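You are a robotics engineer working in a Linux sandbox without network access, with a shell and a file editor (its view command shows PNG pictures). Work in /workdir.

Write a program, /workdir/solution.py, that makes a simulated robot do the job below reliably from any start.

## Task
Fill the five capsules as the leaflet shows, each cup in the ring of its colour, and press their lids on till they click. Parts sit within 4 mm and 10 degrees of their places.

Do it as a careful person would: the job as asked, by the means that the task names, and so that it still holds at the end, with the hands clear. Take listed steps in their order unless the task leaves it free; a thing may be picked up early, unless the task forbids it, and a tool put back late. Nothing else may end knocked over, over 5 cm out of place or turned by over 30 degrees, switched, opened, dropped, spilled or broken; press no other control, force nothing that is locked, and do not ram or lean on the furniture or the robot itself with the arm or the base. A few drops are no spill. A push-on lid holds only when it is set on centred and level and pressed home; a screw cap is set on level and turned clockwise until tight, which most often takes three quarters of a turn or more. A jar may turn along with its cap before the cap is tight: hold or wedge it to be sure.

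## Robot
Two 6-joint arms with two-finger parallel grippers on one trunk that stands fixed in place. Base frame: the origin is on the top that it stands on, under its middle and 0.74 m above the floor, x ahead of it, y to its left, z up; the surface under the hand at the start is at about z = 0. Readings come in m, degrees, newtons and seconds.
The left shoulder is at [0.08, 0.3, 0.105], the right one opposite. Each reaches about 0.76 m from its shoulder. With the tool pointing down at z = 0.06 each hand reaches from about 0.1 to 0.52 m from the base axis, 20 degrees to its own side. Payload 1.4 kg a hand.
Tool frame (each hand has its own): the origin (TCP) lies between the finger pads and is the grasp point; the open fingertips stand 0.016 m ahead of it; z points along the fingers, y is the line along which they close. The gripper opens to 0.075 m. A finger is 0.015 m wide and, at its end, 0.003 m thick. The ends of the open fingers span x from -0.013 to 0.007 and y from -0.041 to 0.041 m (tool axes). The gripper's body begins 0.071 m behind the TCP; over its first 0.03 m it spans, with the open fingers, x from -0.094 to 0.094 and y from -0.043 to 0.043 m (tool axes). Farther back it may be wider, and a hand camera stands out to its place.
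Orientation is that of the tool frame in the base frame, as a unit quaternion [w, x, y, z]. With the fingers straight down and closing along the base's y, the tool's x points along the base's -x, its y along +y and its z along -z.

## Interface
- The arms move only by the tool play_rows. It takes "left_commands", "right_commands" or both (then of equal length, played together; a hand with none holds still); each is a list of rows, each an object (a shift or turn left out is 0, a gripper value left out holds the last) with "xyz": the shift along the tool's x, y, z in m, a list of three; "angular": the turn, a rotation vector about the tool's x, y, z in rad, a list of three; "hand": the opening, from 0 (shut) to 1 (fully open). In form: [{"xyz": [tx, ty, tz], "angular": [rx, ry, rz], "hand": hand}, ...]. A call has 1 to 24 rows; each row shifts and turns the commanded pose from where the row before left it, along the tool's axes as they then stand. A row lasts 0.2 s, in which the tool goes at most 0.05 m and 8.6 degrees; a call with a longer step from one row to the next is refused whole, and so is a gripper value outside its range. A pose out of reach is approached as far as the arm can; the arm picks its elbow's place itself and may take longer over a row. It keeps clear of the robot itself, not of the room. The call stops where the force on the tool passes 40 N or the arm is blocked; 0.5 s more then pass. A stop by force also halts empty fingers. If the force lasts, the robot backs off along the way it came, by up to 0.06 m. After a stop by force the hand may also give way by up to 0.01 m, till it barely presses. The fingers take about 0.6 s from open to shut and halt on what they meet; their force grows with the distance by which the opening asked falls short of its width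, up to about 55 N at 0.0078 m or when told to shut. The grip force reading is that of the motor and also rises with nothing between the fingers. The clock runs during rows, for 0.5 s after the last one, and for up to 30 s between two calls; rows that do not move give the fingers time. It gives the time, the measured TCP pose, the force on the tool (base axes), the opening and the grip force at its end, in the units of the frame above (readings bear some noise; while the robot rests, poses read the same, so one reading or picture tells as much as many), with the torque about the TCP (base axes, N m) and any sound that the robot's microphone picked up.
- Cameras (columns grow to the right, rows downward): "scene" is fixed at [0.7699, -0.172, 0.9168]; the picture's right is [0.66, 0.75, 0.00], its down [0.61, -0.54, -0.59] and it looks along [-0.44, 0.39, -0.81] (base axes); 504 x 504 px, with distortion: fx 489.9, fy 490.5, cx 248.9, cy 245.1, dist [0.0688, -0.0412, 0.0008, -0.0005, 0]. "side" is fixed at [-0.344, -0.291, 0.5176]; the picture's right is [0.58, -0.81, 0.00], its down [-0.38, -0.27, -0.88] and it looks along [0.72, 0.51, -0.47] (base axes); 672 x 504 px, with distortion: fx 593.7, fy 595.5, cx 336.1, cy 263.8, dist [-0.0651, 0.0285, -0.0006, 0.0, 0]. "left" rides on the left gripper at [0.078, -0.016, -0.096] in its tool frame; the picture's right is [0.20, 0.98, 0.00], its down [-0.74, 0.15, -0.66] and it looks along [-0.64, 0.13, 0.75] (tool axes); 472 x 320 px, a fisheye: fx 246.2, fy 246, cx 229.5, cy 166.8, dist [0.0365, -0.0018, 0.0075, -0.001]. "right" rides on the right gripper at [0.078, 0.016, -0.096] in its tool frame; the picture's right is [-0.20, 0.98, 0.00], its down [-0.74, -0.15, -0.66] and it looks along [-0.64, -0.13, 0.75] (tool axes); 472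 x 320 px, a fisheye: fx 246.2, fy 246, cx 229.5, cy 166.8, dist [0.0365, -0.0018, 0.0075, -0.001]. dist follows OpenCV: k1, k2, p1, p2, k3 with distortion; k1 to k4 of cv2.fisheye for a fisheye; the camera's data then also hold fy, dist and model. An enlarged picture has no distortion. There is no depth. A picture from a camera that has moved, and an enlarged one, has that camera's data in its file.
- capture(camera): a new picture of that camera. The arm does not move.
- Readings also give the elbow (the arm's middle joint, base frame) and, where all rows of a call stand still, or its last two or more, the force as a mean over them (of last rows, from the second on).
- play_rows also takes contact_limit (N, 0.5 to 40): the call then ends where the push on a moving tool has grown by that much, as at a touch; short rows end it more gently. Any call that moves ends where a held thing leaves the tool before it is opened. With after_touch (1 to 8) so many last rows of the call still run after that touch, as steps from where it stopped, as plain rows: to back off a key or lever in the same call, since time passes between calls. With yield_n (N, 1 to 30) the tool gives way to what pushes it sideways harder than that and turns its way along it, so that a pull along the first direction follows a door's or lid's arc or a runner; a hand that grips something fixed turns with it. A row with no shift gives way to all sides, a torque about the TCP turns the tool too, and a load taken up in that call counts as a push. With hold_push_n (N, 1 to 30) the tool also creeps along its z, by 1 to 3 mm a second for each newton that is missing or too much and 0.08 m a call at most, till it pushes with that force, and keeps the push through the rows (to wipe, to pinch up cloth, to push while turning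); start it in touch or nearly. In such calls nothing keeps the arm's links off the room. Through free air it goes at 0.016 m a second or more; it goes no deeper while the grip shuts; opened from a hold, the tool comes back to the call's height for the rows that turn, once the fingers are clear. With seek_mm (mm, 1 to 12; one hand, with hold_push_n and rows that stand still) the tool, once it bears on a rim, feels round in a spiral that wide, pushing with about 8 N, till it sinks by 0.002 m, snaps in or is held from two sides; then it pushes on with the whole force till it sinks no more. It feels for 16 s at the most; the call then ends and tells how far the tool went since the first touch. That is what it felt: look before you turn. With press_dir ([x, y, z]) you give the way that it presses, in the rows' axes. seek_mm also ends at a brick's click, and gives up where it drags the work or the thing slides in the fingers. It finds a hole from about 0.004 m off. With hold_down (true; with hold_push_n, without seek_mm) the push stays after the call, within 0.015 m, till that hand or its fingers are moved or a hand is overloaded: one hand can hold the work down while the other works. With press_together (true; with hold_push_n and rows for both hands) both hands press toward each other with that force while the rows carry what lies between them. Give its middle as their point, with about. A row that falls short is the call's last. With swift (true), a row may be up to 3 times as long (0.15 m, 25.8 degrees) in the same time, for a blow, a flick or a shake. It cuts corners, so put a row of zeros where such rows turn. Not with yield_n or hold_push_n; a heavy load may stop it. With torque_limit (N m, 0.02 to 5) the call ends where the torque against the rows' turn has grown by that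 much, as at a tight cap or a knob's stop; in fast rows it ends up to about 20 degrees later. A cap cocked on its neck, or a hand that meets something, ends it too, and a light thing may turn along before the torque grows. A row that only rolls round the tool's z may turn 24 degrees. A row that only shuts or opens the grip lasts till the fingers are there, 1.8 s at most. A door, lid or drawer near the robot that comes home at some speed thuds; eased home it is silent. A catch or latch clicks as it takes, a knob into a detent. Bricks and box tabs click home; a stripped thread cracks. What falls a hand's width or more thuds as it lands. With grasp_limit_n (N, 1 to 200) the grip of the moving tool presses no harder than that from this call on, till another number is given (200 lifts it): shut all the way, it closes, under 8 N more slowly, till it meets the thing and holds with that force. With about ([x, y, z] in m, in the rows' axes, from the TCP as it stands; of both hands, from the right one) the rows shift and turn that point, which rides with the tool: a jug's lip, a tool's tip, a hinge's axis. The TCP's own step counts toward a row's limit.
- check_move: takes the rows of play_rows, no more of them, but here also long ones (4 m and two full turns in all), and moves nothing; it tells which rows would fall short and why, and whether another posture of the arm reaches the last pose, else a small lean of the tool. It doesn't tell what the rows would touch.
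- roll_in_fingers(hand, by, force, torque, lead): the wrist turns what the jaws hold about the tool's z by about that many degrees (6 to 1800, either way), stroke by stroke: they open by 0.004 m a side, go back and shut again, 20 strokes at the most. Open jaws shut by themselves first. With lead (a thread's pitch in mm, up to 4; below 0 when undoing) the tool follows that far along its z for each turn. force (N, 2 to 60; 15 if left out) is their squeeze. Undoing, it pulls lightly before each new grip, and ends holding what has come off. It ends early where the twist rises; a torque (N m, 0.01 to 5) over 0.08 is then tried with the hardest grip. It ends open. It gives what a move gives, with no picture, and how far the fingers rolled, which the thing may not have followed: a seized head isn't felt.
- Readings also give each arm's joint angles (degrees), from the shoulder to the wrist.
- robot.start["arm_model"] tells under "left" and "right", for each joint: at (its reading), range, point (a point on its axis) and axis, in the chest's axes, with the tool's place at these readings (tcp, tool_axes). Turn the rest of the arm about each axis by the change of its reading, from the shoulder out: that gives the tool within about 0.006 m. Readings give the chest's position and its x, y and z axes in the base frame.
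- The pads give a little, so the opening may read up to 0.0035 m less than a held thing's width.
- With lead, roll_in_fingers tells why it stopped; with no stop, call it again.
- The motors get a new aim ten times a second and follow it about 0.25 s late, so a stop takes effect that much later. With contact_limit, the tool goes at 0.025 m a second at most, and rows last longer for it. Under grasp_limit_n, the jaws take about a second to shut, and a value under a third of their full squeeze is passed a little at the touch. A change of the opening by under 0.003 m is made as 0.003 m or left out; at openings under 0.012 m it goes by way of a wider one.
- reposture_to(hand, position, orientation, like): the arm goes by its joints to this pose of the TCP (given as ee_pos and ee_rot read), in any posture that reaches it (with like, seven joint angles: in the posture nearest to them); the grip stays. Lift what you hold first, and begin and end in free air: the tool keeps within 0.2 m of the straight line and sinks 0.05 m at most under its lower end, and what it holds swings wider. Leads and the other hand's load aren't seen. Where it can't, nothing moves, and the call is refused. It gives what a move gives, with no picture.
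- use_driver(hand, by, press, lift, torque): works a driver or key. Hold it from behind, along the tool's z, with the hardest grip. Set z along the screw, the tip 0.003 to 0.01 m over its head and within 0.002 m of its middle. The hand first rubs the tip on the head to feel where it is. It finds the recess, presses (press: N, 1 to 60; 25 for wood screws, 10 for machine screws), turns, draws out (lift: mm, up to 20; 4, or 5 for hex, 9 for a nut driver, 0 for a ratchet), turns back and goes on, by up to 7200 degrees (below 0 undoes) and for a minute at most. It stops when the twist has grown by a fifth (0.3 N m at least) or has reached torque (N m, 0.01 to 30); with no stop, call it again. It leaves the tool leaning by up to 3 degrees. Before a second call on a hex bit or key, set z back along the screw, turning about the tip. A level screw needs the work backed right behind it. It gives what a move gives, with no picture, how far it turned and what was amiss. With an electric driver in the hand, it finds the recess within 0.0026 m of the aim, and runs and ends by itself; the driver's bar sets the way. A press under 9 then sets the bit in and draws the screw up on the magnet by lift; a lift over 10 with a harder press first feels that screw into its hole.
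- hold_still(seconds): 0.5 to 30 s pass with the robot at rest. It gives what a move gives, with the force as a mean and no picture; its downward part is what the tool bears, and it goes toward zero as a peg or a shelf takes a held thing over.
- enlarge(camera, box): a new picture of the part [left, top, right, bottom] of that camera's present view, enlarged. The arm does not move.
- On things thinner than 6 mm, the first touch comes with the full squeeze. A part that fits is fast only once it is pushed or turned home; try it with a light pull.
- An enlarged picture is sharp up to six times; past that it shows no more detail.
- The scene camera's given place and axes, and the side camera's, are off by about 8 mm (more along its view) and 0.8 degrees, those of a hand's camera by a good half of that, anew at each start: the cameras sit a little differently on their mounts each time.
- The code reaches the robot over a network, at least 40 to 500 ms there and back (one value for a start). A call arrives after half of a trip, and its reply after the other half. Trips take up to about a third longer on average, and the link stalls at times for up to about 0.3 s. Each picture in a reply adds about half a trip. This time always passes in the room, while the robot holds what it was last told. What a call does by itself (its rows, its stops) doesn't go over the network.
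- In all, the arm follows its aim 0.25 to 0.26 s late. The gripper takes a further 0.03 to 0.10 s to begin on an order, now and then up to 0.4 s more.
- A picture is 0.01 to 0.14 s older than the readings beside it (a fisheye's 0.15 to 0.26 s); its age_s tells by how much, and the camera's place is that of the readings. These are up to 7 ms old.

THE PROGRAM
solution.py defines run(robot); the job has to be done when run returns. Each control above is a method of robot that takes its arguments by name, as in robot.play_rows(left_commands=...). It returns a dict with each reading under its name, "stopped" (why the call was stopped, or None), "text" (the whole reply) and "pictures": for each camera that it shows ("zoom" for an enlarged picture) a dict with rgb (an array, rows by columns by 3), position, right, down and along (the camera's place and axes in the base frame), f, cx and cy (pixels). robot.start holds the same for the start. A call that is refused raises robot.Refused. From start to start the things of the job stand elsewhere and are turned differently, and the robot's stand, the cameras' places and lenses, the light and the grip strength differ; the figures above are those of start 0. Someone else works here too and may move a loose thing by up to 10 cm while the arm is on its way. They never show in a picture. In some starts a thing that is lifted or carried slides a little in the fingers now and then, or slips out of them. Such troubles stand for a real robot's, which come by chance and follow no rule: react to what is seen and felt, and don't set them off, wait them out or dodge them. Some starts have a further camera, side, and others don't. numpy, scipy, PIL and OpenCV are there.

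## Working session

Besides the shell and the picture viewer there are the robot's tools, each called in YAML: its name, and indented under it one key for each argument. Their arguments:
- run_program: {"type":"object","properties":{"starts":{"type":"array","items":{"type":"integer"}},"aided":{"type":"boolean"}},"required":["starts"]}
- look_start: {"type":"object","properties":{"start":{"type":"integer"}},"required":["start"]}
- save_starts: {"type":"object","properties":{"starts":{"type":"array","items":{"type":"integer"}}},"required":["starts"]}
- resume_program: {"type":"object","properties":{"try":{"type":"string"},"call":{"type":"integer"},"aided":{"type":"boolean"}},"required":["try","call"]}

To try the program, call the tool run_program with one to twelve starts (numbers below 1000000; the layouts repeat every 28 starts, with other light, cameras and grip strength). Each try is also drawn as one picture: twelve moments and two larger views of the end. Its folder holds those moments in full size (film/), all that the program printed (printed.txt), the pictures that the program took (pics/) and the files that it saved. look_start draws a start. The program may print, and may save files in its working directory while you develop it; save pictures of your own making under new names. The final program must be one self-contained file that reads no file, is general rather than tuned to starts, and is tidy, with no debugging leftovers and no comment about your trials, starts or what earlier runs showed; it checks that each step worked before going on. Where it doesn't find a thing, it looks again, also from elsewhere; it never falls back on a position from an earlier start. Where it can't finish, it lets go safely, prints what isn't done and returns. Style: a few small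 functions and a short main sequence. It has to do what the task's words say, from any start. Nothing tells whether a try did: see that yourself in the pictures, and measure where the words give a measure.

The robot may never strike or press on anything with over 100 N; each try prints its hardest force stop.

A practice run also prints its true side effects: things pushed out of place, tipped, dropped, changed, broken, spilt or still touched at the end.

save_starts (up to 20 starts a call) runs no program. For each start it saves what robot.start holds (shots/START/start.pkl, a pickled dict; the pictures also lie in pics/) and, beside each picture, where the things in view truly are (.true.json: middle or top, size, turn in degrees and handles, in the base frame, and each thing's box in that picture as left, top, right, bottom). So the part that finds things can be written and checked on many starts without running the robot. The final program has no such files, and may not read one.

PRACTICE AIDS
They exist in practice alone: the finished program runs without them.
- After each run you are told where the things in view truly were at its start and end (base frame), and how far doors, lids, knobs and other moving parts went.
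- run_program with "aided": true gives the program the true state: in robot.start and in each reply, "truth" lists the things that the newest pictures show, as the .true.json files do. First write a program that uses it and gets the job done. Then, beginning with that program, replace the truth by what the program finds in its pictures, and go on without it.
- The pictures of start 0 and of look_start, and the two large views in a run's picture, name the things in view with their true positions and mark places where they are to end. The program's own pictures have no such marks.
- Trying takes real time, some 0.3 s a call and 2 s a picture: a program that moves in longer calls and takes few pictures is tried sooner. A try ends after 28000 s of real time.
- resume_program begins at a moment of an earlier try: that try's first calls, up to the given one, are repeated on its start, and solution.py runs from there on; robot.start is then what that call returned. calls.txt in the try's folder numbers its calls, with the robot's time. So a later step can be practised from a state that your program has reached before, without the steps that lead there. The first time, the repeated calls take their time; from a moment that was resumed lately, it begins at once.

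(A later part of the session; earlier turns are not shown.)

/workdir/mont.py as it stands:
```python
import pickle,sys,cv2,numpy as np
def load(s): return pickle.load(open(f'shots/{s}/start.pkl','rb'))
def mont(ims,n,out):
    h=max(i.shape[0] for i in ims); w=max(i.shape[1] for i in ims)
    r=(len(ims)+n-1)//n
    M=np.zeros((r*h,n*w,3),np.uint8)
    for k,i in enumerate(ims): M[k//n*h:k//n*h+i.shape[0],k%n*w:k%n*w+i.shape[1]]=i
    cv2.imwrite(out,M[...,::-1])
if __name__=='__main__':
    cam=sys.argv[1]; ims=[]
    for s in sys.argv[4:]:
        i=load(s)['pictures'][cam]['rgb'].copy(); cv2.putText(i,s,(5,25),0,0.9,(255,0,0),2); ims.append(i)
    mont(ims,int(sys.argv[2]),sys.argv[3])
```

```bash
cd /workdir && cat p3_job.py && cat dbg.py dev.py main.py
```

```text
# ---------------------------------------------------------------- finding the parts

CLOSE_BOX, WIDE_BOX, FINGER_BOX = [101, 0, 361, 260], [76, 0, 396, 320], [131, 50, 331, 250]
TRAVEL_HEIGHT = 0.13


class Cell:
    """The arm, its camera and what is known of the parts."""

    def __init__(self, robot):
        self.robot, self.arm = robot, Arm(robot)
        self.rings = {colour: Thing(f'{colour} ring', colour, SHAPES['ring'], PLATE) for colour in LEAFLET}
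        self.cups = {colour: Thing(f'{colour} cup', colour, SHAPES['cup']) for colour in LEAFLET}
        self.toys = {colour: Thing(toy, TOY_COLOURS[toy], SHAPES[toy]) for colour, toy in LEAFLET.items()}
        self.lids = [Thing('lid', 'white', SHAPES['lid']) for _ in LEAFLET]
        self.things = [*self.rings.values(), *self.cups.values(), *self.lids, *self.toys.values()]
        self.held = self.hold = self.white = self.mount = self.told_mount = None

    def shot(self, box):
        return self.robot.enlarge(camera='left', box=box)['pictures']['zoom']

    def around_shoulder(self, azimuth, height):
        centre = self.arm.points[0] * (1, 1, 0)
        return pose_of(centre + about_z(azimuth) @ (0.3, 0, height), hand_axes(azimuth, 0))

    def calibrate(self):
        """Find the camera's colour cast, and its place on the hand by the outline of the fingers."""
        for azimuth in (30, 45, 15):
            self.arm.go(self.around_shoulder(azimuth, 0.12))
            shot = self.shot(FINGER_BOX)
            self.white = white_of(shot['rgb'])
            view = View(shot, self.white)
            view.pose = self.told_mount = np.linalg.inv(self.arm.read_pose()) @ view.pose
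            tips = Thing('fingertips', 'dark', Shape(finger_shape(self.arm.opening).parts[::3], 0, 0), pose=np.eye(4))
            fit(view, {tips: FIXED}, spread(8, 8, 0.5, 0.5), reaches=(60, 60, 40, 40, 20, 20, 10, 10, 6, 4, 3, 3))
            self.mount = view.pose
            if tips.match > 0.75:
                return
        raise Trouble("the fingers can't be made out in the hand camera")

    def view(self, box=CLOSE_BOX):
        """A new picture, with the camera where it is expected, and the tool's pose as read at that moment."""
        view = View(self.shot(box), self.white)
        read = view.pose @ np.linalg.inv(self.told_mount)
        view.pose = nudged(read, self.arm.error_at(self.arm.goal)) @ self.mount
        self.attach(view)
        return view, read

    def attach(self, view):
        """Put the fingers, and what they hold, where the view's camera has them."""
        tool = view.pose @ np.linalg.inv(self.mount)
        view.fingers = [Thing('fingers', 'dark', finger_shape(self.arm.opening), pose=tool)]
        if self.held:
            self.held.pose = tool @ self.hold
            view.fingers.append(self.held)

    def standing(self):
        return [thing for thing in self.things if thing.pose is not None and thing is not self.held]

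    def holder_yaw(self):
        left, right = self.rings['green'].pose, self.rings['blue'].pose
        return 0 if left is None or right is None else bearing(right[:3, 3] - left[:3, 3])

    def look(self):
        """Take a picture and bring the hand's pose and those of the parts in view up to date."""
        view, read = self.view()
        known = [thing for thing in self.standing() if in_view(view, thing)]
        if known:
            self.register(view, known)
        found = self.search_missing(view, known)
        spreads = {thing: spread(10 if thing in found else 1.5, 0.1, 0.1, 8) for thing in known}
        before = [thing.pose for thing in known]
        fit(view, spreads, spread(4, 4, 1, 1), known)
        self.attach(view)
        for thing, pose in zip(known, before):
            thing.pose = thing.pose if thing.match > 0.4 else pose
        if any(thing.match > 0.5 and thing.shown > 0.3 for thing in known):
            self.arm.learn(view.fingers[0].pose, read)
        if self.held:
            self.follow_held(view)
        return view

    def register(self, view, known):
        """Fit the camera to the known things, and forget the place of those that are no longer there."""
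        expected = view.pose
        for reach in (0.02, 0.04):
            view.pose = expected.copy()
            align(view, known, reach)
            self.attach(view)
            fit(view, dict.fromkeys(known, spread(0.2, 0.1, 0.1, 1)), spread(6, 6, 1.5, 1.5), known, (16, 12, 8))
            self.attach(view)
            fit(view, dict.fromkeys(known, spread(1, 0.1, 0.1, 5)), spread(4, 4, 1, 1), known, (8, 6, 4))
            self.attach(view)
            if sum(thing.match * thing.shown for thing in known) > 0.4 * sum(thing.shown for thing in known):
                break
        for thing in [thing for thing in known if thing.shown > 0.6 and thing.match < 0.3 and thing.cover < 0.6]:
            thing.pose = None
            known.remove(thing)

    def search_missing(self, view, known):
        found, board = [], board_in(view)
        for thing in self.things:
            if thing.pose is None:
                search(view, thing, known, board, self.holder_yaw())
                if thing.pose is not None:
                    found.append(thing)
                    known.append(thing)
        return found

    def follow_held(self, view):
        """Refit the held thing, which may have slid; the picture tells little about its distance."""
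        thing, view.fingers = self.held, view.fingers[:1]
        depth = 0.6 if thing.shape.radius > 20 else 0.2
        fit(view, {thing: spread(3, depth, 1.5, 1.5)}, FIXED, (), (14, 10, 6, 4, 3, 3), view.pose[:3, :3])
        if thing.match > 0.4:
            self.hold = np.linalg.inv(view.fingers[0].pose) @ thing.pose

    def find_board(self):
        """Points along the middle of the board, from a sweep of wide pictures."""
        ground = np.stack(np.meshgrid(np.arange(-0.1, 0.8, 0.005), np.arange(-0.45, 0.9, 0.005), [BOARD]), -1)[:, :, 0]
        wood = np.zeros(ground.shape[:2], bool)
        for azimuth in (10, -30, -70):
            self.arm.go(self.around_shoulder(azimuth, 0.16))
            view, _ = self.view(WIDE_BOX)
            wood |= (sample(view.masks['wood'], view.project(ground)) > 0.5) & (view.local(ground)[..., 2] > 0.05)
        count, labels, stats, _ = cv2.connectedComponentsWithStats(np.uint8(wood))
        if count < 2:
            raise Trouble("the board isn't in sight")
        points = ground[labels == 1 + stats[1:, cv2.CC_STAT_AREA].argmax()]
        middle = points.mean(0)
        axis = np.linalg.svd(points - middle, full_matrices=False)[2][0]
        first, last = np.percentile((points - middle) @ axis, [8, 92])
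        spots = [middle + axis * along for along in np.linspace(first, last, int((last - first) / 0.11) + 2)]
        return spots if self.arm.azimuth(spots[0]) < self.arm.azimuth(spots[-1]) else spots[::-1]

    def look_at(self, spot):
        heading = self.arm.azimuth(spot)
        self.arm.go(self.arm.within_reach(pose_of([*spot[:2], TRAVEL_HEIGHT], hand_axes(heading, 8))))
        return self.look()

    def measure_backlash(self):
        """Come to one pose from both sides and see how the hand's true place differs."""
        arm = self.arm
        joints, loose = arm.joints(), [0, 3, 4, 5]
        for side in (1, -1):
            arm.follow([joints + np.radians(side * offset) for offset in (1, 2, 2, 1, 0.4, 0)])
            self.look()
        scale = np.array([1, 1, 1, 0.3, 0.3, 0.3])
        jacobian, gap = arm.forward(joints)[1] * scale[:, None], (arm.errors[-2] - arm.errors[-1]) * scale
        arm.backlash[loose] = np.clip(np.linalg.lstsq(jacobian[:, loose], gap)[0], 0, np.radians(0.8))

    def survey(self):
        self.spots = self.find_board()
        for spot in self.spots:
            self.look_at(spot)

    # ------------------------------------------------------------ handling

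    def clearance(self, tool, opening, apart_from):
        """The least gap between the fingers or the camera at this pose and the things that stand around."""
        side = opening / MM / 2
        fingers = [(x, y * (side + thick), 16 - up) for y in (-1, 1)
                   for up, back, thick in ((0, -5, 3), (12, -15, 5), (24, -25, 7)) for x in (7, back / 2, back)]
        points = placed(tool, np.array(fingers + [(94, y, -80) for y in (-40, -16, 10)]) * MM)
        gaps = [np.maximum(np.linalg.norm((points - thing.position)[:, :2], axis=1) - thing.shape.radius * MM,
                           points[:, 2] - thing.position[2] - thing.shape.height * MM).min()
                for thing in self.standing() if thing not in apart_from and thing.floor == BOARD]
        return min(gaps + [1])

    def plan_grasp(self, thing, goal):
        """The tool's pose in the thing's frame: within reach at both ends, clear of neighbours, facing outward."""
        shape, options = thing.shape, []
        for heading in shape.headings:
            for tilt in range(12 if shape.radius > 20 else 20, 40, 3):
                axes = hand_axes(heading, tilt)
                grasp = pose_of((shape.grip - axes @ (0.8, 0, 16)) * MM, axes)
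                off = abs(wrapped(yaw_of(thing.pose) + heading - self.arm.azimuth(thing.position)))
                gap = self.clearance(thing.pose @ grasp, open_width(thing), [thing])
                options.append((off / 8 + tilt + 4 * max(0, 7 - gap / MM), grasp))
        for _, grasp in sorted(options, key=lambda option: option[0]):
            ends = [thing.pose @ grasp] + ([goal @ grasp] if shape.symmetry else [])
            if all(self.arm.reaches(raised(end, up)) for end in ends for up in (0.025, 0)):
                return grasp
        raise Trouble(f"the {thing.name} can't be reached")

    def travel(self, target, height=TRAVEL_HEIGHT):
        """Up, across and to above a pose."""
        here = self.arm.pose
        stops = [here] if np.linalg.norm(difference(target, here)[:2]) > 0.02 and here[2, 3] < height - 0.015 else []
        self.arm.go(*[self.arm.within_reach(raised(pose, height - pose[2, 3])) for pose in stops + [target]])

    def steer(self, target, tolerance, looks=3):
        """Go to a pose given as a function of what is seen, looking and correcting till the hand is there."""
        for _ in range(looks):
            self.arm.settle(target(), tolerance)
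            self.look()
            if distance(target(), self.arm.pose) < 1.3 * tolerance:
                return True
        return False

    def pick(self, thing, goal):
        self.arm.grip(open_width(thing))
        self.travel(thing.pose @ self.plan_grasp(thing, goal))
        view = self.look()
        if thing.shape.symmetry:
            best_fit(view, thing, turned_poses(thing, thing.position, self.holder_yaw()), spread(3, 0.1, 0.1, 20), [])
        grasp = self.plan_grasp(thing, goal)
        above = (thing.shape.height - thing.shape.grip[2] + 8) * MM
        self.steer(lambda: raised(thing.pose @ grasp, above), 2 * MM)
        self.steer(lambda: thing.pose @ grasp, 1.2 * MM)
        self.arm.grip(0, GRIP_FORCE)
        self.look()
        self.held, self.hold = thing, np.linalg.inv(self.arm.pose) @ thing.pose

    def carry(self, goal, above):
        """Bring the held thing to stand over its goal; returns the function that gives the tool's pose there."""
        def tool(height):
            pose = goal()
            if not self.held.shape.symmetry:
                pose = pose_of(pose[:3, 3], about_z(self.arm.azimuth(pose[:3, 3]) + 180 - yaw_of(np.linalg.inv(self.hold))))
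            return raised(pose, height) @ np.linalg.inv(self.hold)
        self.travel(tool(0))
        self.look()
        self.steer(lambda: tool(above), 1 * MM, 4)
        return tool

    def release(self, opening, floor):
        thing = self.held
        self.arm.grip(opening)
        self.held, thing.floor = None, floor
        thing.pose = pose_of([*thing.position[:2], floor], about_z(yaw_of(thing.pose)))
        self.arm.go(raised(self.arm.pose, 0.035), pace=0.012)


GRIP_FORCE = 15


def bearing(vector):
    return np.degrees(np.arctan2(vector[1], vector[0]))


def open_width(thing):
    return (thing.shape.width + 11) * MM


def set_cup(cell, colour):
    cup, ring = cell.cups[colour], cell.rings[colour]
    cell.pick(cup, ring.pose)
    tool = cell.carry(lambda: ring.pose, 0.012)
    cell.steer(lambda: tool(0.0005), 1.5 * MM, 1)
    cell.release(0.056, PLATE)
    cell.look()
def overlay(view, things, rgb=None):
    I=np.clip(255*view.image**.75,0,255).astype(np.uint8).copy()
    things=[t for t in things if t.pose is not None and in_view(view,t)]
    near=distance_map(view,things)
    for t in things:
        for e,P,n in outline(view,t,near):
            for u in view.project(P): cv2.circle(I,tuple(u.round().astype(int)),1,(0,255,255),-1)
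        u=view.project(t.position); cv2.putText(I,'%d'%(100*t.match),tuple(u.round().astype(int)),0,0.45,(0,0,0),3); cv2.putText(I,'%d'%(100*t.match),tuple(u.round().astype(int)),0,0.45,(255,255,255),1)
    for f in view.fingers:
        for e,P,u in silhouettes(view,f): cv2.polylines(I,[np.int32(u.round())],True,(255,0,255),1)
    return I

# ================= dev harness
import pickle, os, time
np.set_printoptions(precision=1,suppress=True,linewidth=200)
U=np.array([1e3]*3+[57.3]*3)
class Spy:
    def __init__(s,robot): s.__dict__.update(r=robot,n=0,last=None)
    def __getattr__(s,k):
        f=getattr(s.r,k)
        if k in('start','Refused'): return f
        def g(**a):
            s.n+=1;r=f(**a)
            if k=='enlarge': s.zoom=r['pictures']['zoom']
            if k not in('enlarge','capture'):
                s.last=r
                extra=[l for l in r['text'].split('\n') if not l.startswith(('left_','right_','chest','time','left joints','right joints'))]
                if r['stopped'] or any(w in r['text'].lower() for w in('sound','click','thud','heard')): print('  [%d] TEXT'%s.n,extra)
            return r
        return g
_look=Cell.look
def look(s):
    t0=time.process_time();goal=s.arm.goal;pre=s.arm.pose;was={t:t.pose is not None for t in s.things}
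    st=state(s);v=_look(s);n=s.robot.n
    pickle.dump((st,{k:x for k,x in s.arm.reading.items() if k!='pictures'},s.robot.zoom),open('look%03d.pkl'%n,'wb'))
    inv=[t for t in s.things if t.pose is not None and in_view(v,t)]
    print(' [%d] look %.1fs miss'%(n,time.process_time()-t0),difference(goal,s.arm.pose)*U,'jump',difference(s.arm.pose,pre)*U,
      ('hold %s m%.2f'%(np.r_[s.hold[:3,3]*1e3,(s.held.pose[:2,2])*57.3],s.held.match) if s.held else ''),
      ' '.join(('+' if t.pose is not None else '-')+t.name for t in s.things if was[t]!=(t.pose is not None)),
      ' '.join('%s?%.2f'%(t.name,t.match) for t in inv if t.match<.45 and t.shown>.4))
    cv2.imwrite('L%03d.jpg'%n,overlay(v,s.things)[...,::-1])
    return v
Cell.look=look
_grip=Arm.grip
def grip(s,o,*a):
    _grip(s,o,*a);print(' [%d] grip %.1f -> %.1f mm, %.1f N'%(s.robot.n,o*1e3,s.opening*1e3,s.reading['left_grip_force']))
Arm.grip=grip
def state(cell):
    return pickle.dumps(dict(cell={k:v for k,v in cell.__dict__.items() if k not in('robot','arm','things','rings','cups','toys','lids','held')},arm={k:v for k,v in cell.arm.__dict__.items() if k not in('reading','robot')},
      things=[{k:v for k,v in t.__dict__.items() if k!='shape'} for t in cell.things],held=cell.things.index(cell.held) if cell.held else None))
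def save(cell,tag):
    open('state%03d.pkl'%cell.robot.n,'wb').write(state(cell))
    print('== %s: call %d, t=%.0f'%(tag,cell.robot.n,cell.arm.reading['time']))
def build(st):
    d=pickle.loads(st)
    class R: start=pickle.load(open('/workdir/shots/1/start.pkl','rb'))
    cell=Cell(R);cell.__dict__.update(d['cell']);cell.arm.__dict__.update(d['arm'])
    for t,e in zip(cell.things,d['things']): t.__dict__.update(e)
    cell.held=None if d['held'] is None else cell.things[d['held']]
    return cell
def restore(robot,run,n):
    cell=build(open('/workdir/runs/%s/state%03d.pkl'%(run,n),'rb').read())
    cell.robot=cell.arm.robot=Spy(robot);cell.robot.n=n
    cell.arm.reading=cell.robot.hold_still(seconds=0.5)
    return cell
def dump(cell):
    if cell.rings['green'].pose is None: return
    R=about_z(cell.holder_yaw());o=cell.rings['pink'].position-R@[0,.032,0]
    print('MAP yaw %.1f'%cell.holder_yaw(),'; '.join('%s %s'%(t.name,'?' if t.pose is None else str(((t.position-o)@R)[:2]*1e3)+(' %.0f'%wrapped(yaw_of(t.pose)-cell.holder_yaw()) if t.shape.symmetry else '')) for t in cell.things))

_trim=Arm.trim
def trim(s,goal,*a,**k):
    b=difference(goal,s.pose)*U;_trim(s,goal,*a,**k)
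    if VERBOSE: print('      trim',b[:3],'->',difference(goal,s.pose)*U)
Arm.trim=trim
VERBOSE=False
VERBOSE=True
def set_toy(cell,colour):
    toy,cup=cell.toys[colour],cell.cups[colour]
    def goal():
        yaw=yaw_of(toy.pose)
        if toy.shape.symmetry: yaw+=wrapped(cell.holder_yaw()-yaw,toy.shape.symmetry)
        return pose_of(cup.position+(0,0,CUP_FLOOR),about_z(yaw))
    cell.pick(toy,goal())
    tool=cell.carry(goal,0.028)
    save(cell,'above '+colour)
    cell.arm.settle(tool(toy.shape.drop*MM),0.8*MM);cell.look()
    tip=placed(cell.arm.pose,np.array([.0008,0,.016]))
    print('   toy above floor',(toy.position-goal()[:3,3])*1e3,'tip below mouth %.1f'%((cup.position[2]+.029-tip[2])*1e3),'F',cell.arm.reading['left_contact_force'])
    cell.arm.grip(cell.arm.opening+0.0035);cell.held=None;cell.things.remove(toy);cell.look()
    cell.arm.go(raised(cell.arm.pose,0.035),pace=0.012)
    cell.arm.grip(0.06)
    az=cell.arm.azimuth(cup.position)
    cell.arm.go(cell.arm.within_reach(pose_of(cup.position+about_z(az)@[0.04,0,0.09],hand_axes(az,0))))
    cell.look();cell.things.append(toy);toy.pose=goal()
    cell.things.sort(key=order.index)
def run(robot):
    global order
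    cell=restore(robot,'009_start1',209);order=list(cell.things)
    cell.arm.go(pose_of([.39,.15,.115],hand_axes(-25,15)));cell.look();cell.measure_backlash();print(np.degrees(cell.arm.backlash).round(2).tolist())
    for c in LEAFLET:
        set_toy(cell,c);save(cell,c+' toy')
```

```bash
cd /workdir && cut -c1-200 runs/014_start1/printed.txt | head -230
```

```text
 [212] look 0.4s miss [ 0.4  2.  -1.  -0.4 -0.5 -0.4] jump [1.1 0.1 0.6 0.5 0.2 0.3]   
 [214] look 0.3s miss [ 2.1  0.8 -0.9 -0.3  0.3  0.6] jump [-1.5 -1.4 -0.1  0.3  0.2 -0.4]   
 [216] look 0.3s miss [-0.2 -0.7  1.   0.6 -0.3 -0.7] jump [ 1.6  0.7  0.3 -0.4 -0.1  0.2]   
[0.39, 0.0, 0.0, 0.26, 0.39, 0.12]
 [217] grip 29.0 -> 29.3 mm, 0.1 N
 [219] look 0.2s miss [2.3 2.8 2.5 0.4 0.7 0.1] jump [-1.2 -0.1 -0.2 -0.3 -0.7 -0.2]   
 [221] look 0.2s miss [-0.7  1.2 -2.4 -0.5 -0.1 -0. ] jump [ 0.1 -0.8  0.1  0.5  0.3  0.1]   
 [223] look 0.2s miss [-0.3  0.   0.4 -0.  -0.2 -0. ] jump [ 0.4  0.  -0.  -0.1  0.1  0.2]   
 [224] grip 0.0 -> 17.5 mm, 15.7 N
 [225] look 0.2s miss [ 1.1  0.2  1.3 -0.  -0.1  0.2] jump [ 0.3 -0.  -0.   0.1 -0.  -0. ]   
 [227] look 0.3s miss [-0.2 -3.4 -2.8 -0.2  0.3 -0.2] jump [ 1.4  1.4  1.2  0.1 -0.2  0.2] hold [ 5.3  0.9 25.9 -0.3 -0.2] m0.38  die?0.38
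      trim [ 0.2 -0.7  1.6] -> [ 0.4  0.   1.5  0.3 -0.   0.1]
      trim [0.4 0.  1.5] -> [ 0.3 -0.1  1.5  0.2  0.1  0.7]
 [231] look 0.3s miss [-1.2 -0.6  1.3  0.   0.1  0.5] jump [1.5 0.5 0.2 0.2 0.  0.1] hold [ 6.   0.3 26.6 -0.   0.1] m1.00  red ring?0.22
      trim [-0.4 -0.5  2.2] -> [ 0.1 -0.3  1.4  0.2  0.1  0.1]
 [233] look 0.3s miss [0.1 0.1 1.2 0.2 0.1 0.2] jump [ 0.  -0.4  0.2  0.  -0.  -0.1] hold [ 6.   0.3 26.6 -0.1  0.3] m1.00  red ring?0.21
== above pink: call 233, t=361
 [235] look 0.3s miss [ 0.5 -0.1  0.2  0.3  0.1 -0. ] jump [-0.2  0.1 -0.  -0.2 -0.1  0. ] hold [ 6.   0.3 26.6 -0.1  0.3] m0.26  red ring?0.39 die?0.26
   toy above floor [ 0.9 -0.6  6.4] tip below mouth 9.1 F [1.3, -0.2, 1.5]
 [236] grip 21.0 -> 21.4 mm, 0.0 N
 [237] look 0.3s miss [ 1.1 -0.8  1.1 -0.2  0.2 -0. ] jump [ 0.2 -0.2 -0.2  0.  -0.   0. ]   red ring?0.34
 [239] grip 60.0 -> 60.5 mm, 0.1 N
 [241] look 0.3s miss [ 0.7 -0.7 -1.6 -0.2  0.1  0.2] jump [-1.6  1.3 -1.7  0.5  0.3 -0.1]   
== pink toy: call 241, t=372
 [242] grip 26.0 -> 25.7 mm, 0.1 N
 [244] look 0.1s miss [ 0.4  1.1  2.  -0.2  0.9  0. ] jump [-1.2  0.7 -2.8  0.2 -0.5 -0.1]   
 [246] look 0.2s miss [-3.3  0.   1.2  0.9  0.5 -0. ] jump [ 2.5  0.6 -0.7 -0.7 -0.3 -0.2]   
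      trim [-3.5  0.   1.2] -> [-0.6 -2.3  1.   0.5 -0.7  0.5]
      trim [-0.6 -2.3  1. ] -> [-0.9 -0.9  1.   1.1 -0.7  0.6]
 [249] look 0.2s miss [ 0.2 -1.   1.7  0.9 -1.1  0.6] jump [-1.1  0.1 -0.7  0.2  0.4  0.1]   
 [251] look 0.2s miss [-1.  -0.5  0.1  0.2  0.3  0.2] jump [ 0.8 -0.1  0.2 -0.1 -0.4  0. ]   
 [252] grip 0.0 -> 14.2 mm, 12.2 N
 [253] look 0.1s miss [ 0.5 -0.8  2.3 -0.3 -0.1 -0.1] jump [ 0.2 -0.2 -0.3 -0.1  0.  -0. ]   
 [256] look 0.3s miss [ 99.  -10.4 -21.7  21.4  42.  128.9] jump [ 5.1  3.8  0.9 -0.9 -1.4 -0.2] hold [ 4.4  0.2 23.2  8.4 35.2] m0.61  red ring?0.38
      trim [ 98.9  -4.7 -27. ] -> [ 98.   -7.2 -26.   40.9  33.1 120.3]
      trim [ 98.   -7.2 -26. ] -> [ 93.4  -0.2 -40.9  40.9  44.1 117.8]
      trim [ 93.4  -0.2 -40.9] -> [ 99.8   1.1 -38.1  28.9  53.5 126.3]
      trim [ 99.8   1.1 -38.1] -> [104.7  -8.2 -16.3  14.8  42.6 139. ]
 [267] look 0.3s miss [101.2 -10.7 -19.5  14.3  44.2 139.5] jump [ 3.4  2.5  3.2 -0.9 -1.  -0.6] hold [ 4.4  0.4 23.2  0.2 33.2] m0.66  red ring?0.27
      trim [100.   -4.3 -29.1] -> [ 99.   -6.3 -27.2  39.7  34.  121.9]
      trim [ 99.   -6.3 -27.2] -> [ 93.9  -0.5 -36.6  40.5  43.3 118.7]
      trim [ 93.9  -0.5 -36.6] -> [100.8   1.  -36.4  30.7  51.9 125.7]
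      trim [100.8   1.  -36.4] -> [106.   -6.8 -17.1  18.6  42.9 136.9]
 [278] look 0.3s miss [102.3  -9.8 -19.5  18.   44.3 137.5] jump [ 3.7  3.   2.4 -0.8 -1.  -0.5] hold [ 4.4  0.3 23.2  2.3 34.2] m0.80  red ring?0.25
      trim [ 99.7  -3.6 -30.2] -> [ 94.8  -4.5 -31.2  39.4  34.7 121.7]
      trim [ 94.8  -4.5 -31.2] -> [ 97.   -1.  -34.3  39.4  43.4 119.7]
      trim [ 97.   -1.  -34.3] -> [101.9   0.2 -34.6  29.5  51.1 126.8]
      trim [101.9   0.2 -34.6] -> [105.8  -8.4 -16.9  17.9  42.  137.3]
 [289] look 0.3s miss [102.  -11.1 -19.2  17.3  43.4 137.8] jump [ 3.8  2.7  2.3 -0.8 -1.  -0.4] hold [ 4.4  0.4 23.2  2.2 33.5] m0.77  red ring?0.31
      trim [100.2  -4.9 -28.6] -> [ 95.2  -3.9 -30.9  39.5  35.2 121.7]
      trim [ 95.2  -3.9 -30.9] -> [ 97.6  -3.1 -35.6  38.8  43.8 120. ]
      trim [ 97.6  -3.1 -35.6] -> [101.8  -0.2 -34.7  29.2  50.6 127.1]
      trim [101.8  -0.2 -34.7] -> [106.4  -8.1 -16.4  19.   41.9 136.8]
 [300] look 0.3s miss [102.7 -10.9 -18.4  18.4  43.2 137.3] jump [ 3.7  2.8  2.  -0.7 -0.9 -0.4] hold [ 4.4  0.2 23.2  2.8 33.6] m0.78  red ring?0.27
== above blue: call 300, t=570
      trim [103.4  -6.8 -27.8] -> [ 93.6  -7.  -27.4  39.1  35.6 120.8]
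      trim [ 93.6  -7.  -27.4] -> [ 94.8   0.4 -37.3  38.5  44.4 120.6]
      trim [ 94.8   0.4 -37.3] -> [101.1  -1.6 -35.5  28.2  50.6 127.6]
      trim [101.1  -1.6 -35.5] -> [107.1  -8.9 -15.4  17.2  40.7 138.3]
 [311] look 0.3s miss [103.1 -11.8 -17.1  16.7  42.  138.7] jump [ 4.   2.9  1.7 -0.7 -0.8 -0.3] hold [ 4.4  0.1 23.2  2.2 32.4] m0.68  
   toy above floor [-101.5    3.8   24.3] tip below mouth -3.6 F [2.0, -0.2, 0.7]
 [312] grip 17.7 -> 17.3 mm, 0.0 N
 [313] look 0.3s miss [-0.9 -0.7  0.3 -0.2 -0.2 -0.1] jump [ 0.4  0.1 -0.1  0.1  0.1  0. ]   
 [315] grip 60.0 -> 60.1 mm, 0.1 N
 [317] look 0.3s miss [ 2.9 -0.4 -1.2  0.1 -0.1  0.4] jump [-0.7  0.4 -1.7  0.2  0.6  0.2]   
== blue toy: call 317, t=624
 [318] grip 23.0 -> 23.0 mm, 0.1 N
 [320] look 0.1s miss [-0.9  0.4  1.7 -0.9  1.2 -0.6] jump [ 0.3  1.2 -4.   1.2 -0.5  0.5]   
      trim [-6.5  2.  -2.2] -> [ 0.2 -0.7 -0.3 -0.2 -0.6  0.3]
 [323] look 0.1s miss [ 0.7 -1.5 -1.7  0.2 -1.   0.2] jump [-0.5  0.9  1.4 -0.4  0.4  0.1]   
      trim [0.8 1.3 2.8] -> [ 0.3  0.6  2.7 -0.3  0.   0.1]
      trim [0.3 0.6 2.7] -> [ 0.5  0.1  2.5 -0.5 -0.1  0.9]
      trim [0.5 0.1 2.5] -> [ 0.5 -0.3  2.2 -0.6 -0.   0.6]
      trim [ 0.5 -0.3  2.2] -> [ 0.4  0.1  2.1 -0.5  0.2  0.2]
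 [329] look 0.1s miss [ 1.1  2.2 -0.7  1.2  0.2  0.5] jump [-0.7 -2.1  2.9 -1.7  0.  -0.3]   
      trim [ 1.7  1.9 -0.7] -> [-1.6 -0.4 -0.6  0.7  1.5  0. ]
      trim [-1.6 -0.4 -0.6] -> [ 1.1 -0.5 -0.6  0.6  0.8  0.5]
 [332] look 0.1s miss [ 1.6 -0.6 -0.7  1.5  0.8  0.5] jump [-0.5  0.1  0.  -0.8 -0.   0. ]   
      trim [ 1.8 -0.6 -0.7] -> [ 1.8 -1.  -0.5  1.4  1.2  0. ]
      trim [ 1.8 -1.  -0.5] -> [ 0.1 -0.5 -0.7  1.4  1.5  0.6]
      trim [ 0.1 -0.5 -0.7] -> [ 0.1 -0.6 -0.9  1.4  1.5  1. ]
      trim [ 0.1 -0.6 -0.9] -> [ 1.9 -0.2  0.8  1.6  1.2  0.5]
 [337] look 0.1s miss [ 0.8  0.4 -0.2  1.7  1.2  0.5] jump [ 1.1 -0.6  1.  -0.1 -0.  -0.1]   
 [338] grip 0.0 -> 10.6 mm, 18.8 N
 [339] look 0.1s miss [ 0.3  0.5 -0.7 -0.1  0.2  0.1] jump [-0.6 -0.4  0.4 -0.1 -0.2 -0. ]   
 [341] look 0.3s miss [ 0.4  1.   2.6  1.5 -0.3 -0.7] jump [ 0.1 -0.9 -1.  -1.5  0.1  0.6] hold [ 0.3  1.  32.2  0.1  1.5] m0.83  
      trim [ 0.6 -1.3 -0.7] -> [ 0.9 -0.4  4.  -0.  -0.8  0.4]
      trim [ 0.9 -0.4  4. ] -> [ 0.4 -0.1 -1.1  0.5  0.3 -0.3]
 [345] look 0.3s miss [ 0.2 -0.8 -0.5  0.4  0.2 -0.4] jump [ 0.3  0.6 -0.5  0.1  0.1  0.1] hold [ 0.4  0.9 32.3 -0.1  0.6] m0.58  
== above green: call 345, t=669
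      trim [-0.4 -0.8 -0.1] -> [ 0.1 -0.9  3.2 -0.2 -0.3  0.2]
      trim [ 0.1 -0.9  3.2] -> [0.4 0.3 0.9 0.1 0.1 0.4]
 [349] look 0.2s miss [0.6 1.3 1.2 0.2 0.  0.6] jump [-0.1 -1.  -0.4 -0.1  0.  -0.1] hold [ 0.4  0.9 32.3 -0.   0.3] m0.17  red ring?0.37 duck?0.17
   toy above floor [ 0.2 -0.6  4.5] tip below mouth 7.6 F [2.3, -1.2, 0.3]
 [350] grip 14.1 -> 13.7 mm, 0.0 N
 [351] look 0.2s miss [ 0.1 -0.1  0.3 -0.  -0.1  0.3] jump [-0.3 -0.1 -0.2  0.  -0.  -0. ]   red ring?0.38 green cup?0.34
 [353] grip 60.0 -> 60.1 mm, 0.1 N
 [355] look 0.2s miss [ 2.5  2.4  2.7 -1.6 -1.3  0. ] jump [-0.3 -2.4 -2.3  1.6  0.9 -0.1]   
== green toy: call 355, t=684
 [356] grip 35.0 -> 36.2 mm, 0.0 N
 [358] look 0.1s miss [-0.1  0.5  3.9  0.7 -0.5 -0.1] jump [-0.8  0.5 -0.9 -0.1 -0.2  0.1]   
      trim [ 0.9  2.5 -3.4] -> [-2.1  0.8 -2.9 -0.4  0.8 -0.4]
      trim [-2.1  0.8 -2.9] -> [-0.4  0.3 -0.9 -0.7  0.1  0.2]
 [362] look 0.1s miss [ 0.5  1.1 -0.7 -0.9 -0.1  0.4] jump [-0.9 -0.9 -0.3  0.2  0.1 -0.2]   
      trim [ -3.9  -0.3 -13.3] -> [ 3.1 -0.1  4.1  0.1 -1.3 -0.3]
      trim [ 3.1 -0.1  4.1] -> [ 1.9 -0.1  3.8  0.4 -1.  -0.3]
      trim [ 1.9 -0.1  3.8] -> [ 1.3 -0.2  3.6  0.4 -0.8 -0.4]
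      trim [ 1.3 -0.2  3.6] -> [-0.8 -0.1  3.3  0.4 -0.2 -0.4]
 [368] look 0.1s miss [-3.7 -0.2  2.7  0.6  0.  -0.7] jump [ 2.9  0.1  0.6 -0.2 -0.2  0.2]   
      trim [-3.6 -0.1  2.7] -> [-0.3 -0.1  3.9  0.2 -0.7 -0.3]
      trim [-0.3 -0.1  3.9] -> [-0.1 -0.2  4.1  0.1 -0.8 -0.1]
      trim [-0.1 -0.2  4.1] -> [ 0.2 -0.3  3.8  0.4 -0.9 -0.1]
      trim [ 0.2 -0.3  3.8] -> [ 1.  -0.2  3.9  0.5 -1.1 -0.3]
 [373] look 0.1s miss [ 2.3  0.1  4.9  0.5 -1.2 -0.5] jump [-1.3 -0.3 -1.  -0.   0.   0.2]   
      trim [2.4 0.2 4.9] -> [ 1.2  0.2  3.8  0.1 -0.9  0.4]
      trim [1.2 0.2 3.8] -> [ 0.5  0.2  3.3  0.1 -0.8  0.4]
      trim [0.5 0.2 3.3] -> [-0.2  0.1 -2.   0.1  0.1  0.2]
      trim [-0.2  0.1 -2. ] -> [-1.2 -0.4 -1.5  0.   0.2 -0.1]
 [378] look 0.1s miss [-2.8 -1.5 -2.8 -0.1  0.3 -0.5] jump [ 1.5  1.1  1.3  0.1 -0.1  0.4]   
 [379] grip 0.0 -> 22.7 mm, 14.2 N
 [380] look 0.1s miss [ 0.3  0.9  1.1 -0.1  0.2 -0.4] jump [-0.3 -1.2 -0.5  0.1 -0.2  0.4]   
 [382] look 0.7s miss [ 1.4 -2.7 -7.8  0.2 -0.3  0.3] jump [ 1.  -0.2  1.5  0.2  1.2 -0.5] hold [ 7.8 -0.1 24.3  0.4  0.3] m0.89 -duck green cup?0.43
      trim [-0.8  0.1  1.3] -> [ 1.8 -0.7 -2.8  0.5  0.4 -0.3]
      trim [ 1.8 -0.7 -2.8] -> [-1.4  1.1 -1.3  0.3  0.9  0.4]
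      trim [-1.4  1.1 -1.3] -> [-1.1 -0.1  0.6 -0.3  0.7  1.1]
      trim [-1.1 -0.1  0.6] -> [ 0.2 -0.4  1.  -0.2  0.3  0.6]
 [388] look 0.6s miss [ 0.6 -0.5  1.7 -0.   0.4  0.9] jump [-0.4  0.1 -0.8 -0.2 -0.  -0.4] hold [ 7.7  0.  24.2 -0.3  0.1] m0.68 +red cup green cup?0.29
== above yellow: call 388, t=737
      trim [-0.5 -0.5  1.7] -> [ 1.3 -0.6  0.8 -0.1 -0.2 -0.1]
      trim [ 1.3 -0.6  0.8] -> [ 1.1 -0.1  0.4  0.  -0.1  0.2]
      trim [ 1.1 -0.1  0.4] -> [ 0.2  0.3 -0.4  0.2  0.2  0.3]
 [393] look 1.0s miss [-0.4  0.5 -0.1  0.3  0.   0.4] jump [ 0.6 -0.2 -0.2 -0.2  0.2 -0.1] hold [ 7.8  0.  24.2  0.1  0.5] m0.70  
   toy above floor [ 1.1 -0.9 15.6] tip below mouth 1.0 F [2.1, -1.1, 0.6]
 [394] grip 26.2 -> 25.7 mm, 0.1 N
 [395] look 0.6s miss [ 0.1 -0.2  0.2 -0.1  0.1  0.1] jump [ 0.2  0.3  0.3 -0.   0.1 -0.1]   car?0.00
 [397] grip 60.0 -> 59.8 mm, 0.2 N
 [399] look 1.0s miss [ 1.3 -1.8 -1.6  0.4  0.7 -0. ] jump [-0.4  0.  -0.8 -0.6 -0.1  0. ]  -car +duck red cup?0.35
== yellow toy: call 399, t=753
 [400] grip 36.0 -> 35.8 mm, 0.1 N
 [402] look 0.2s miss [ 1.9  1.1  2.8 -0.3 -0.7  0.3] jump [ 1.2 -0.9 -0.5  0.1  0.7 -0.3]   
 [404] look 0.2s miss [ 3.2 -0.8 -0.1  0.2  0.2  0.2] jump [-1.7  0.8  0.2 -0.4  0.   0. ]   
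      trim [ 3.2 -1.  -0.1] -> [-0.1 -0.2  1.3  0.3  1.1 -0.9]
 [406] look 0.2s miss [-0.4 -0.3  1.   0.3  1.1 -0.8] jump [ 0.4  0.1  0.4 -0.   0.  -0.1]   
      trim [ 2.4 -1.8  1.3] -> [ 1.  -1.8  1.  -0.1  0.3  0. ]
      trim [ 1.  -1.8  1. ] -> [ 0.2 -0.9  0.5  0.1  0.4 -0.3]
 [410] look 0.2s miss [ 0.1 -1.8  1.1 -0.1  0.5 -0.3] jump [ 0.1  0.9 -0.6  0.2 -0.2  0. ]   
      trim [ 0.2 -1.8  1.1] -> [ 0.1 -0.1  0.3  0.6  0.6 -0.1]
 [412] look 0.2s miss [ 0.3  0.2 -0.1  0.7  0.6 -0.1] jump [-0.2 -0.3  0.4 -0.1 -0.   0. ]   
 [413] grip 0.0 -> 23.6 mm, 15.4 N
 [414] look 0.2s miss [ 0.8 -0.4  0.3 -0.1  0.   0. ] jump [ 0.2 -0.  -0.1  0.1  0.1  0. ]   
 [416] look 1.3s miss [ 4.3 -3.2  4.1 -0.1 -0.2 -1.1] jump [-2.6  2.7 -2.3 -0.1 -0.3  1.1] hold [ 5.2 -1.2 24.7  0.1  0. ] m0.98 +car duck?0.21
      trim [-0.2  0.2  2. ] -> [-0.6 -0.4  2.   0.1 -0.3 -0.7]
      trim [-0.6 -0.4  2. ] -> [ 0.1 -1.2  2.1 -0.  -0.3  0.3]
      trim [ 0.1 -1.2  2.1] -> [ 0.3 -0.9  1.3  0.4 -0.2  0.8]
      trim [ 0.3 -0.9  1.3] -> [ 0.6 -0.6 -0.7  0.6 -0.1  0.3]
 [422] look 0.3s miss [ 0.7  0.1 -1.1  0.3 -0.4  0.9] jump [-0.1 -0.6  0.4  0.2  0.3 -0.6] hold [ 5.2 -1.1 24.7  0.4  0.7] m0.98  car?0.22 duck?0.17
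      trim [ 1.4 -1.  -1. ] -> [-2.   0.4 -0.1  0.8 -0.1  0.1]
      trim [-2.   0.4 -0.1] -> [ 1.1 -1.3  2.5  0.3 -1.1  0.5]
      trim [ 1.1 -1.3  2.5] -> [ 2.6 -1.4  2.4  0.4 -1.4 -0.4]
      trim [ 2.6 -1.4  2.4] -> [-0.6 -0.3  0.7  0.7 -0.4 -0.2]
 [427] look 0.4s miss [-1.6 -1.1  0.2  0.5 -0.2 -0.3] jump [ 1.   0.8  0.5  0.2 -0.3  0.1] hold [ 5.2 -1.1 24.7  0.2  0.7] m0.93  duck?0.20
      trim [-1.4 -1.   0.2] -> [-0.6 -0.5 -1.9  0.9  0.1  0.4]
      trim [-0.6 -0.5 -1.9] -> [-0.1 -0.4  1.5  0.8 -0.6  0.1]
      trim [-0.1 -0.4  1.5] -> [ 1.7 -0.7  0.5  0.9 -0.8  0.1]
      trim [ 1.7 -0.7  0.5] -> [-1.1  0.5 -1.5  1.3  0.1  0.4]
 [432] look 0.4s miss [-0.9  0.4 -1.9  1.4  0.2  0.6] jump [-0.2  0.2  0.5 -0.1 -0.1 -0.2] hold [ 5.2 -1.1 24.7 -0.1  1.5] m0.95  duck?0.18
      trim [-1.   0.4 -1.9] -> [-0.2 -0.5  0.3  1.1 -0.2 -0.1]
 [434] look 0.4s miss [ 0.1 -0.8  0.4  1.  -0.1  0. ] jump [-0.4  0.3 -0.1  0.1 -0.1 -0.1] hold [ 5.3 -1.1 24.7  0.1  1.1] m0.95  duck?0.04 ball?0.41
== above red: call 434, t=806
      trim [-2.2 -2.1  0. ] -> [ 0.6 -0.3  0.   0.4 -0.3  0.1]
 [437] look 0.4s miss [ 0.6  0.5 -0.2  0.6 -0.4  0.1] jump [ 0.  -0.9  0.2 -0.2  0.1 -0. ] hold [ 5.2 -1.1 24.6  0.6  0.7] m0.68  green cup?0.41 duck?0.09
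   toy above floor [ 1.  -2.1 17.7] tip below mouth -0.3 F [1.1, 0.5, 0.6]
 [438] grip 27.1 -> 27.5 mm, 0.1 N
 [439] look 0.3s miss [ 2.5 -0.9  0.6 -0.1  0.1  0.1] jump [-0.8  0.5 -0.1 -0.  -0.1  0.1]   red cup?0.38 duck?0.19
 [441] grip 60.0 -> 60.5 mm, 0.1 N
 [443] look 0.3s miss [-0.4  0.3 -2.6 -0.3  1.2  0.4] jump [-2.4  0.   1.3  0.6 -0.6 -0.5]   
== red toy: call 443, t=820
```

```bash
cd /workdir && ls runs/014_start1 | head -150 | tr '\n' ' '; ls runs/014_start1/film; cat sheet.py; cat t8.py; cat replay.py
```

```text
L212.jpg L214.jpg L216.jpg L219.jpg L221.jpg L223.jpg L225.jpg L227.jpg L231.jpg L233.jpg L235.jpg L237.jpg L241.jpg L244.jpg L246.jpg L249.jpg L251.jpg L253.jpg L256.jpg L267.jpg L278.jpg L289.jpg L300.jpg L311.jpg L313.jpg L317.jpg L320.jpg L323.jpg L329.jpg L332.jpg L337.jpg L339.jpg L341.jpg L345.jpg L349.jpg L351.jpg L355.jpg L358.jpg L362.jpg L368.jpg L373.jpg L378.jpg L380.jpg L382.jpg L388.jpg L393.jpg L395.jpg L399.jpg L402.jpg L404.jpg L406.jpg L410.jpg L412.jpg L414.jpg L416.jpg L422.jpg L427.jpg L432.jpg L434.jpg L437.jpg L439.jpg L443.jpg calls.txt film film.png look212.pkl look214.pkl look216.pkl look219.pkl look221.pkl look223.pkl look225.pkl look227.pkl look231.pkl look233.pkl look235.pkl look237.pkl look241.pkl look244.pkl look246.pkl look249.pkl look251.pkl look253.pkl look256.pkl look267.pkl look278.pkl look289.pkl look300.pkl look311.pkl look313.pkl look317.pkl look320.pkl look323.pkl look329.pkl look332.pkl look337.pkl look339.pkl look341.pkl look345.pkl look349.pkl look351.pkl look355.pkl look358.pkl look362.pkl look368.pkl look373.pkl look378.pkl look380.pkl look382.pkl look388.pkl look393.pkl look395.pkl look399.pkl look402.pkl look404.pkl look406.pkl look410.pkl look412.pkl look414.pkl look416.pkl look422.pkl look427.pkl look432.pkl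 look434.pkl look437.pkl look439.pkl look443.pkl pics printed.txt solution.py state233.pkl state241.pkl state300.pkl state317.pkl state345.pkl state355.pkl state388.pkl state399.pkl state434.pkl state443.pkl 00_325s.png
01_364s.png
02_383s.png
03_432s.png
04_457s.png
05_511s.png
06_542s.png
07_601s.png
08_636s.png
09_709s.png
10_747s.png
11_820s.png
import sys,glob,cv2
from mont import mont
run=sys.argv[1];fs=sorted(glob.glob(f'runs/{run}/L*.jpg'))
a=sys.argv[2:]
if len(a)==1 and '-' in a[0]:
    lo,hi=map(int,a[0].split('-'));fs=[f for f in fs if lo<=int(f.split('/L')[-1][:-4])<=hi]
else: fs=[f'runs/{run}/L{int(x):03d}.jpg' for x in a]
ims=[]
for f in fs[:12]:
    I=cv2.imread(f)[...,::-1].copy();cv2.putText(I,f.split('/L')[-1][:-4],(5,465),0,0.8,(255,255,0),2);ims.append(I)
mont(ims,min(len(ims),3 if len(ims)<=9 else 4),'v/a.png')
from replay import *
def zoomed(c,v,t,half=80,Z=4):
    u=v.project(t.position+[0,0,t.shape.height*.0006]);x0,y0=np.clip(u-half,0,472-2*half).astype(int)
    I=cv2.resize(np.uint8(np.clip(v.image[y0:y0+2*half,x0:x0+2*half]**.7,0,1)*255),None,fx=Z,fy=Z,interpolation=cv2.INTER_CUBIC)
    fs=v.fingers;v.fingers=fs[:1] if t is c.held else fs
    near=distance_map(v,[x for x in c.standing() if in_view(v,x)]);
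    for e,P,n in outline(v,t,near):
        o,i,ou=find_edges(v,t.colour,e,P,n,3)
        for p,k,nn in zip(v.project(P),o,n):
            q=(p-[x0,y0]+.5)*Z;cv2.circle(I,tuple(q.astype(int)),2,(255,255,255) if np.isnan(k) else (0,255,0) if abs(k)<1.3 else (0,0,255),-1)
            if not np.isnan(k): cv2.line(I,tuple(q.astype(int)),tuple((q+k*nn*Z).astype(int)),(255,255,0),1)
    return I
if __name__=='__main__':
    ims=[]
    for a in sys.argv[1:]:
        run,n,name=a.split(':');c,v=relook(run,int(n));t=c.held if name=='held' else [t for t in c.things if t.name==name][0];print(t.match,t.cover,t.shown)
        ims.append(zoomed(c,v,t,80,3))
    mont(ims,min(3,len(ims)),'v/a.png')
import sys,glob
exec(''.join(open(f).read() for f in('p1_vision.py','p2_arm.py','p3_job.py','dbg.py','dev.py')))
from mont import mont
def load(run,n):
    st,rd,shot=pickle.load(open(f'/workdir/runs/{run}/look{n:03d}.pkl','rb'))
    cell=build(st);cell.arm.reading=rd;cell.shot=lambda box:shot
    return cell
def relook(run,n):
    cell=load(run,n);return cell,_look(cell)
if __name__=='__main__':
    ims=[]
    for a in sys.argv[1:]:
        run,n=a.split(':');cell,v=relook(run,int(n));ims.append(overlay(v,cell.things))
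        print(a,[(t.name,round(float(t.match),2),round(float(t.shown),2)) for t in cell.things if t.pose is not None and in_view(v,t)])
    mont(ims,min(3,len(ims)),'v/a.png')
```

```bash
cd /workdir && python sheet.py 014_start1 244 249 251 253 256 267 && cp v/a.png v/b.png && python sheet.py 014_start1 329 337 339 345 349 351 355 382 443
```

```text
(no output)
```

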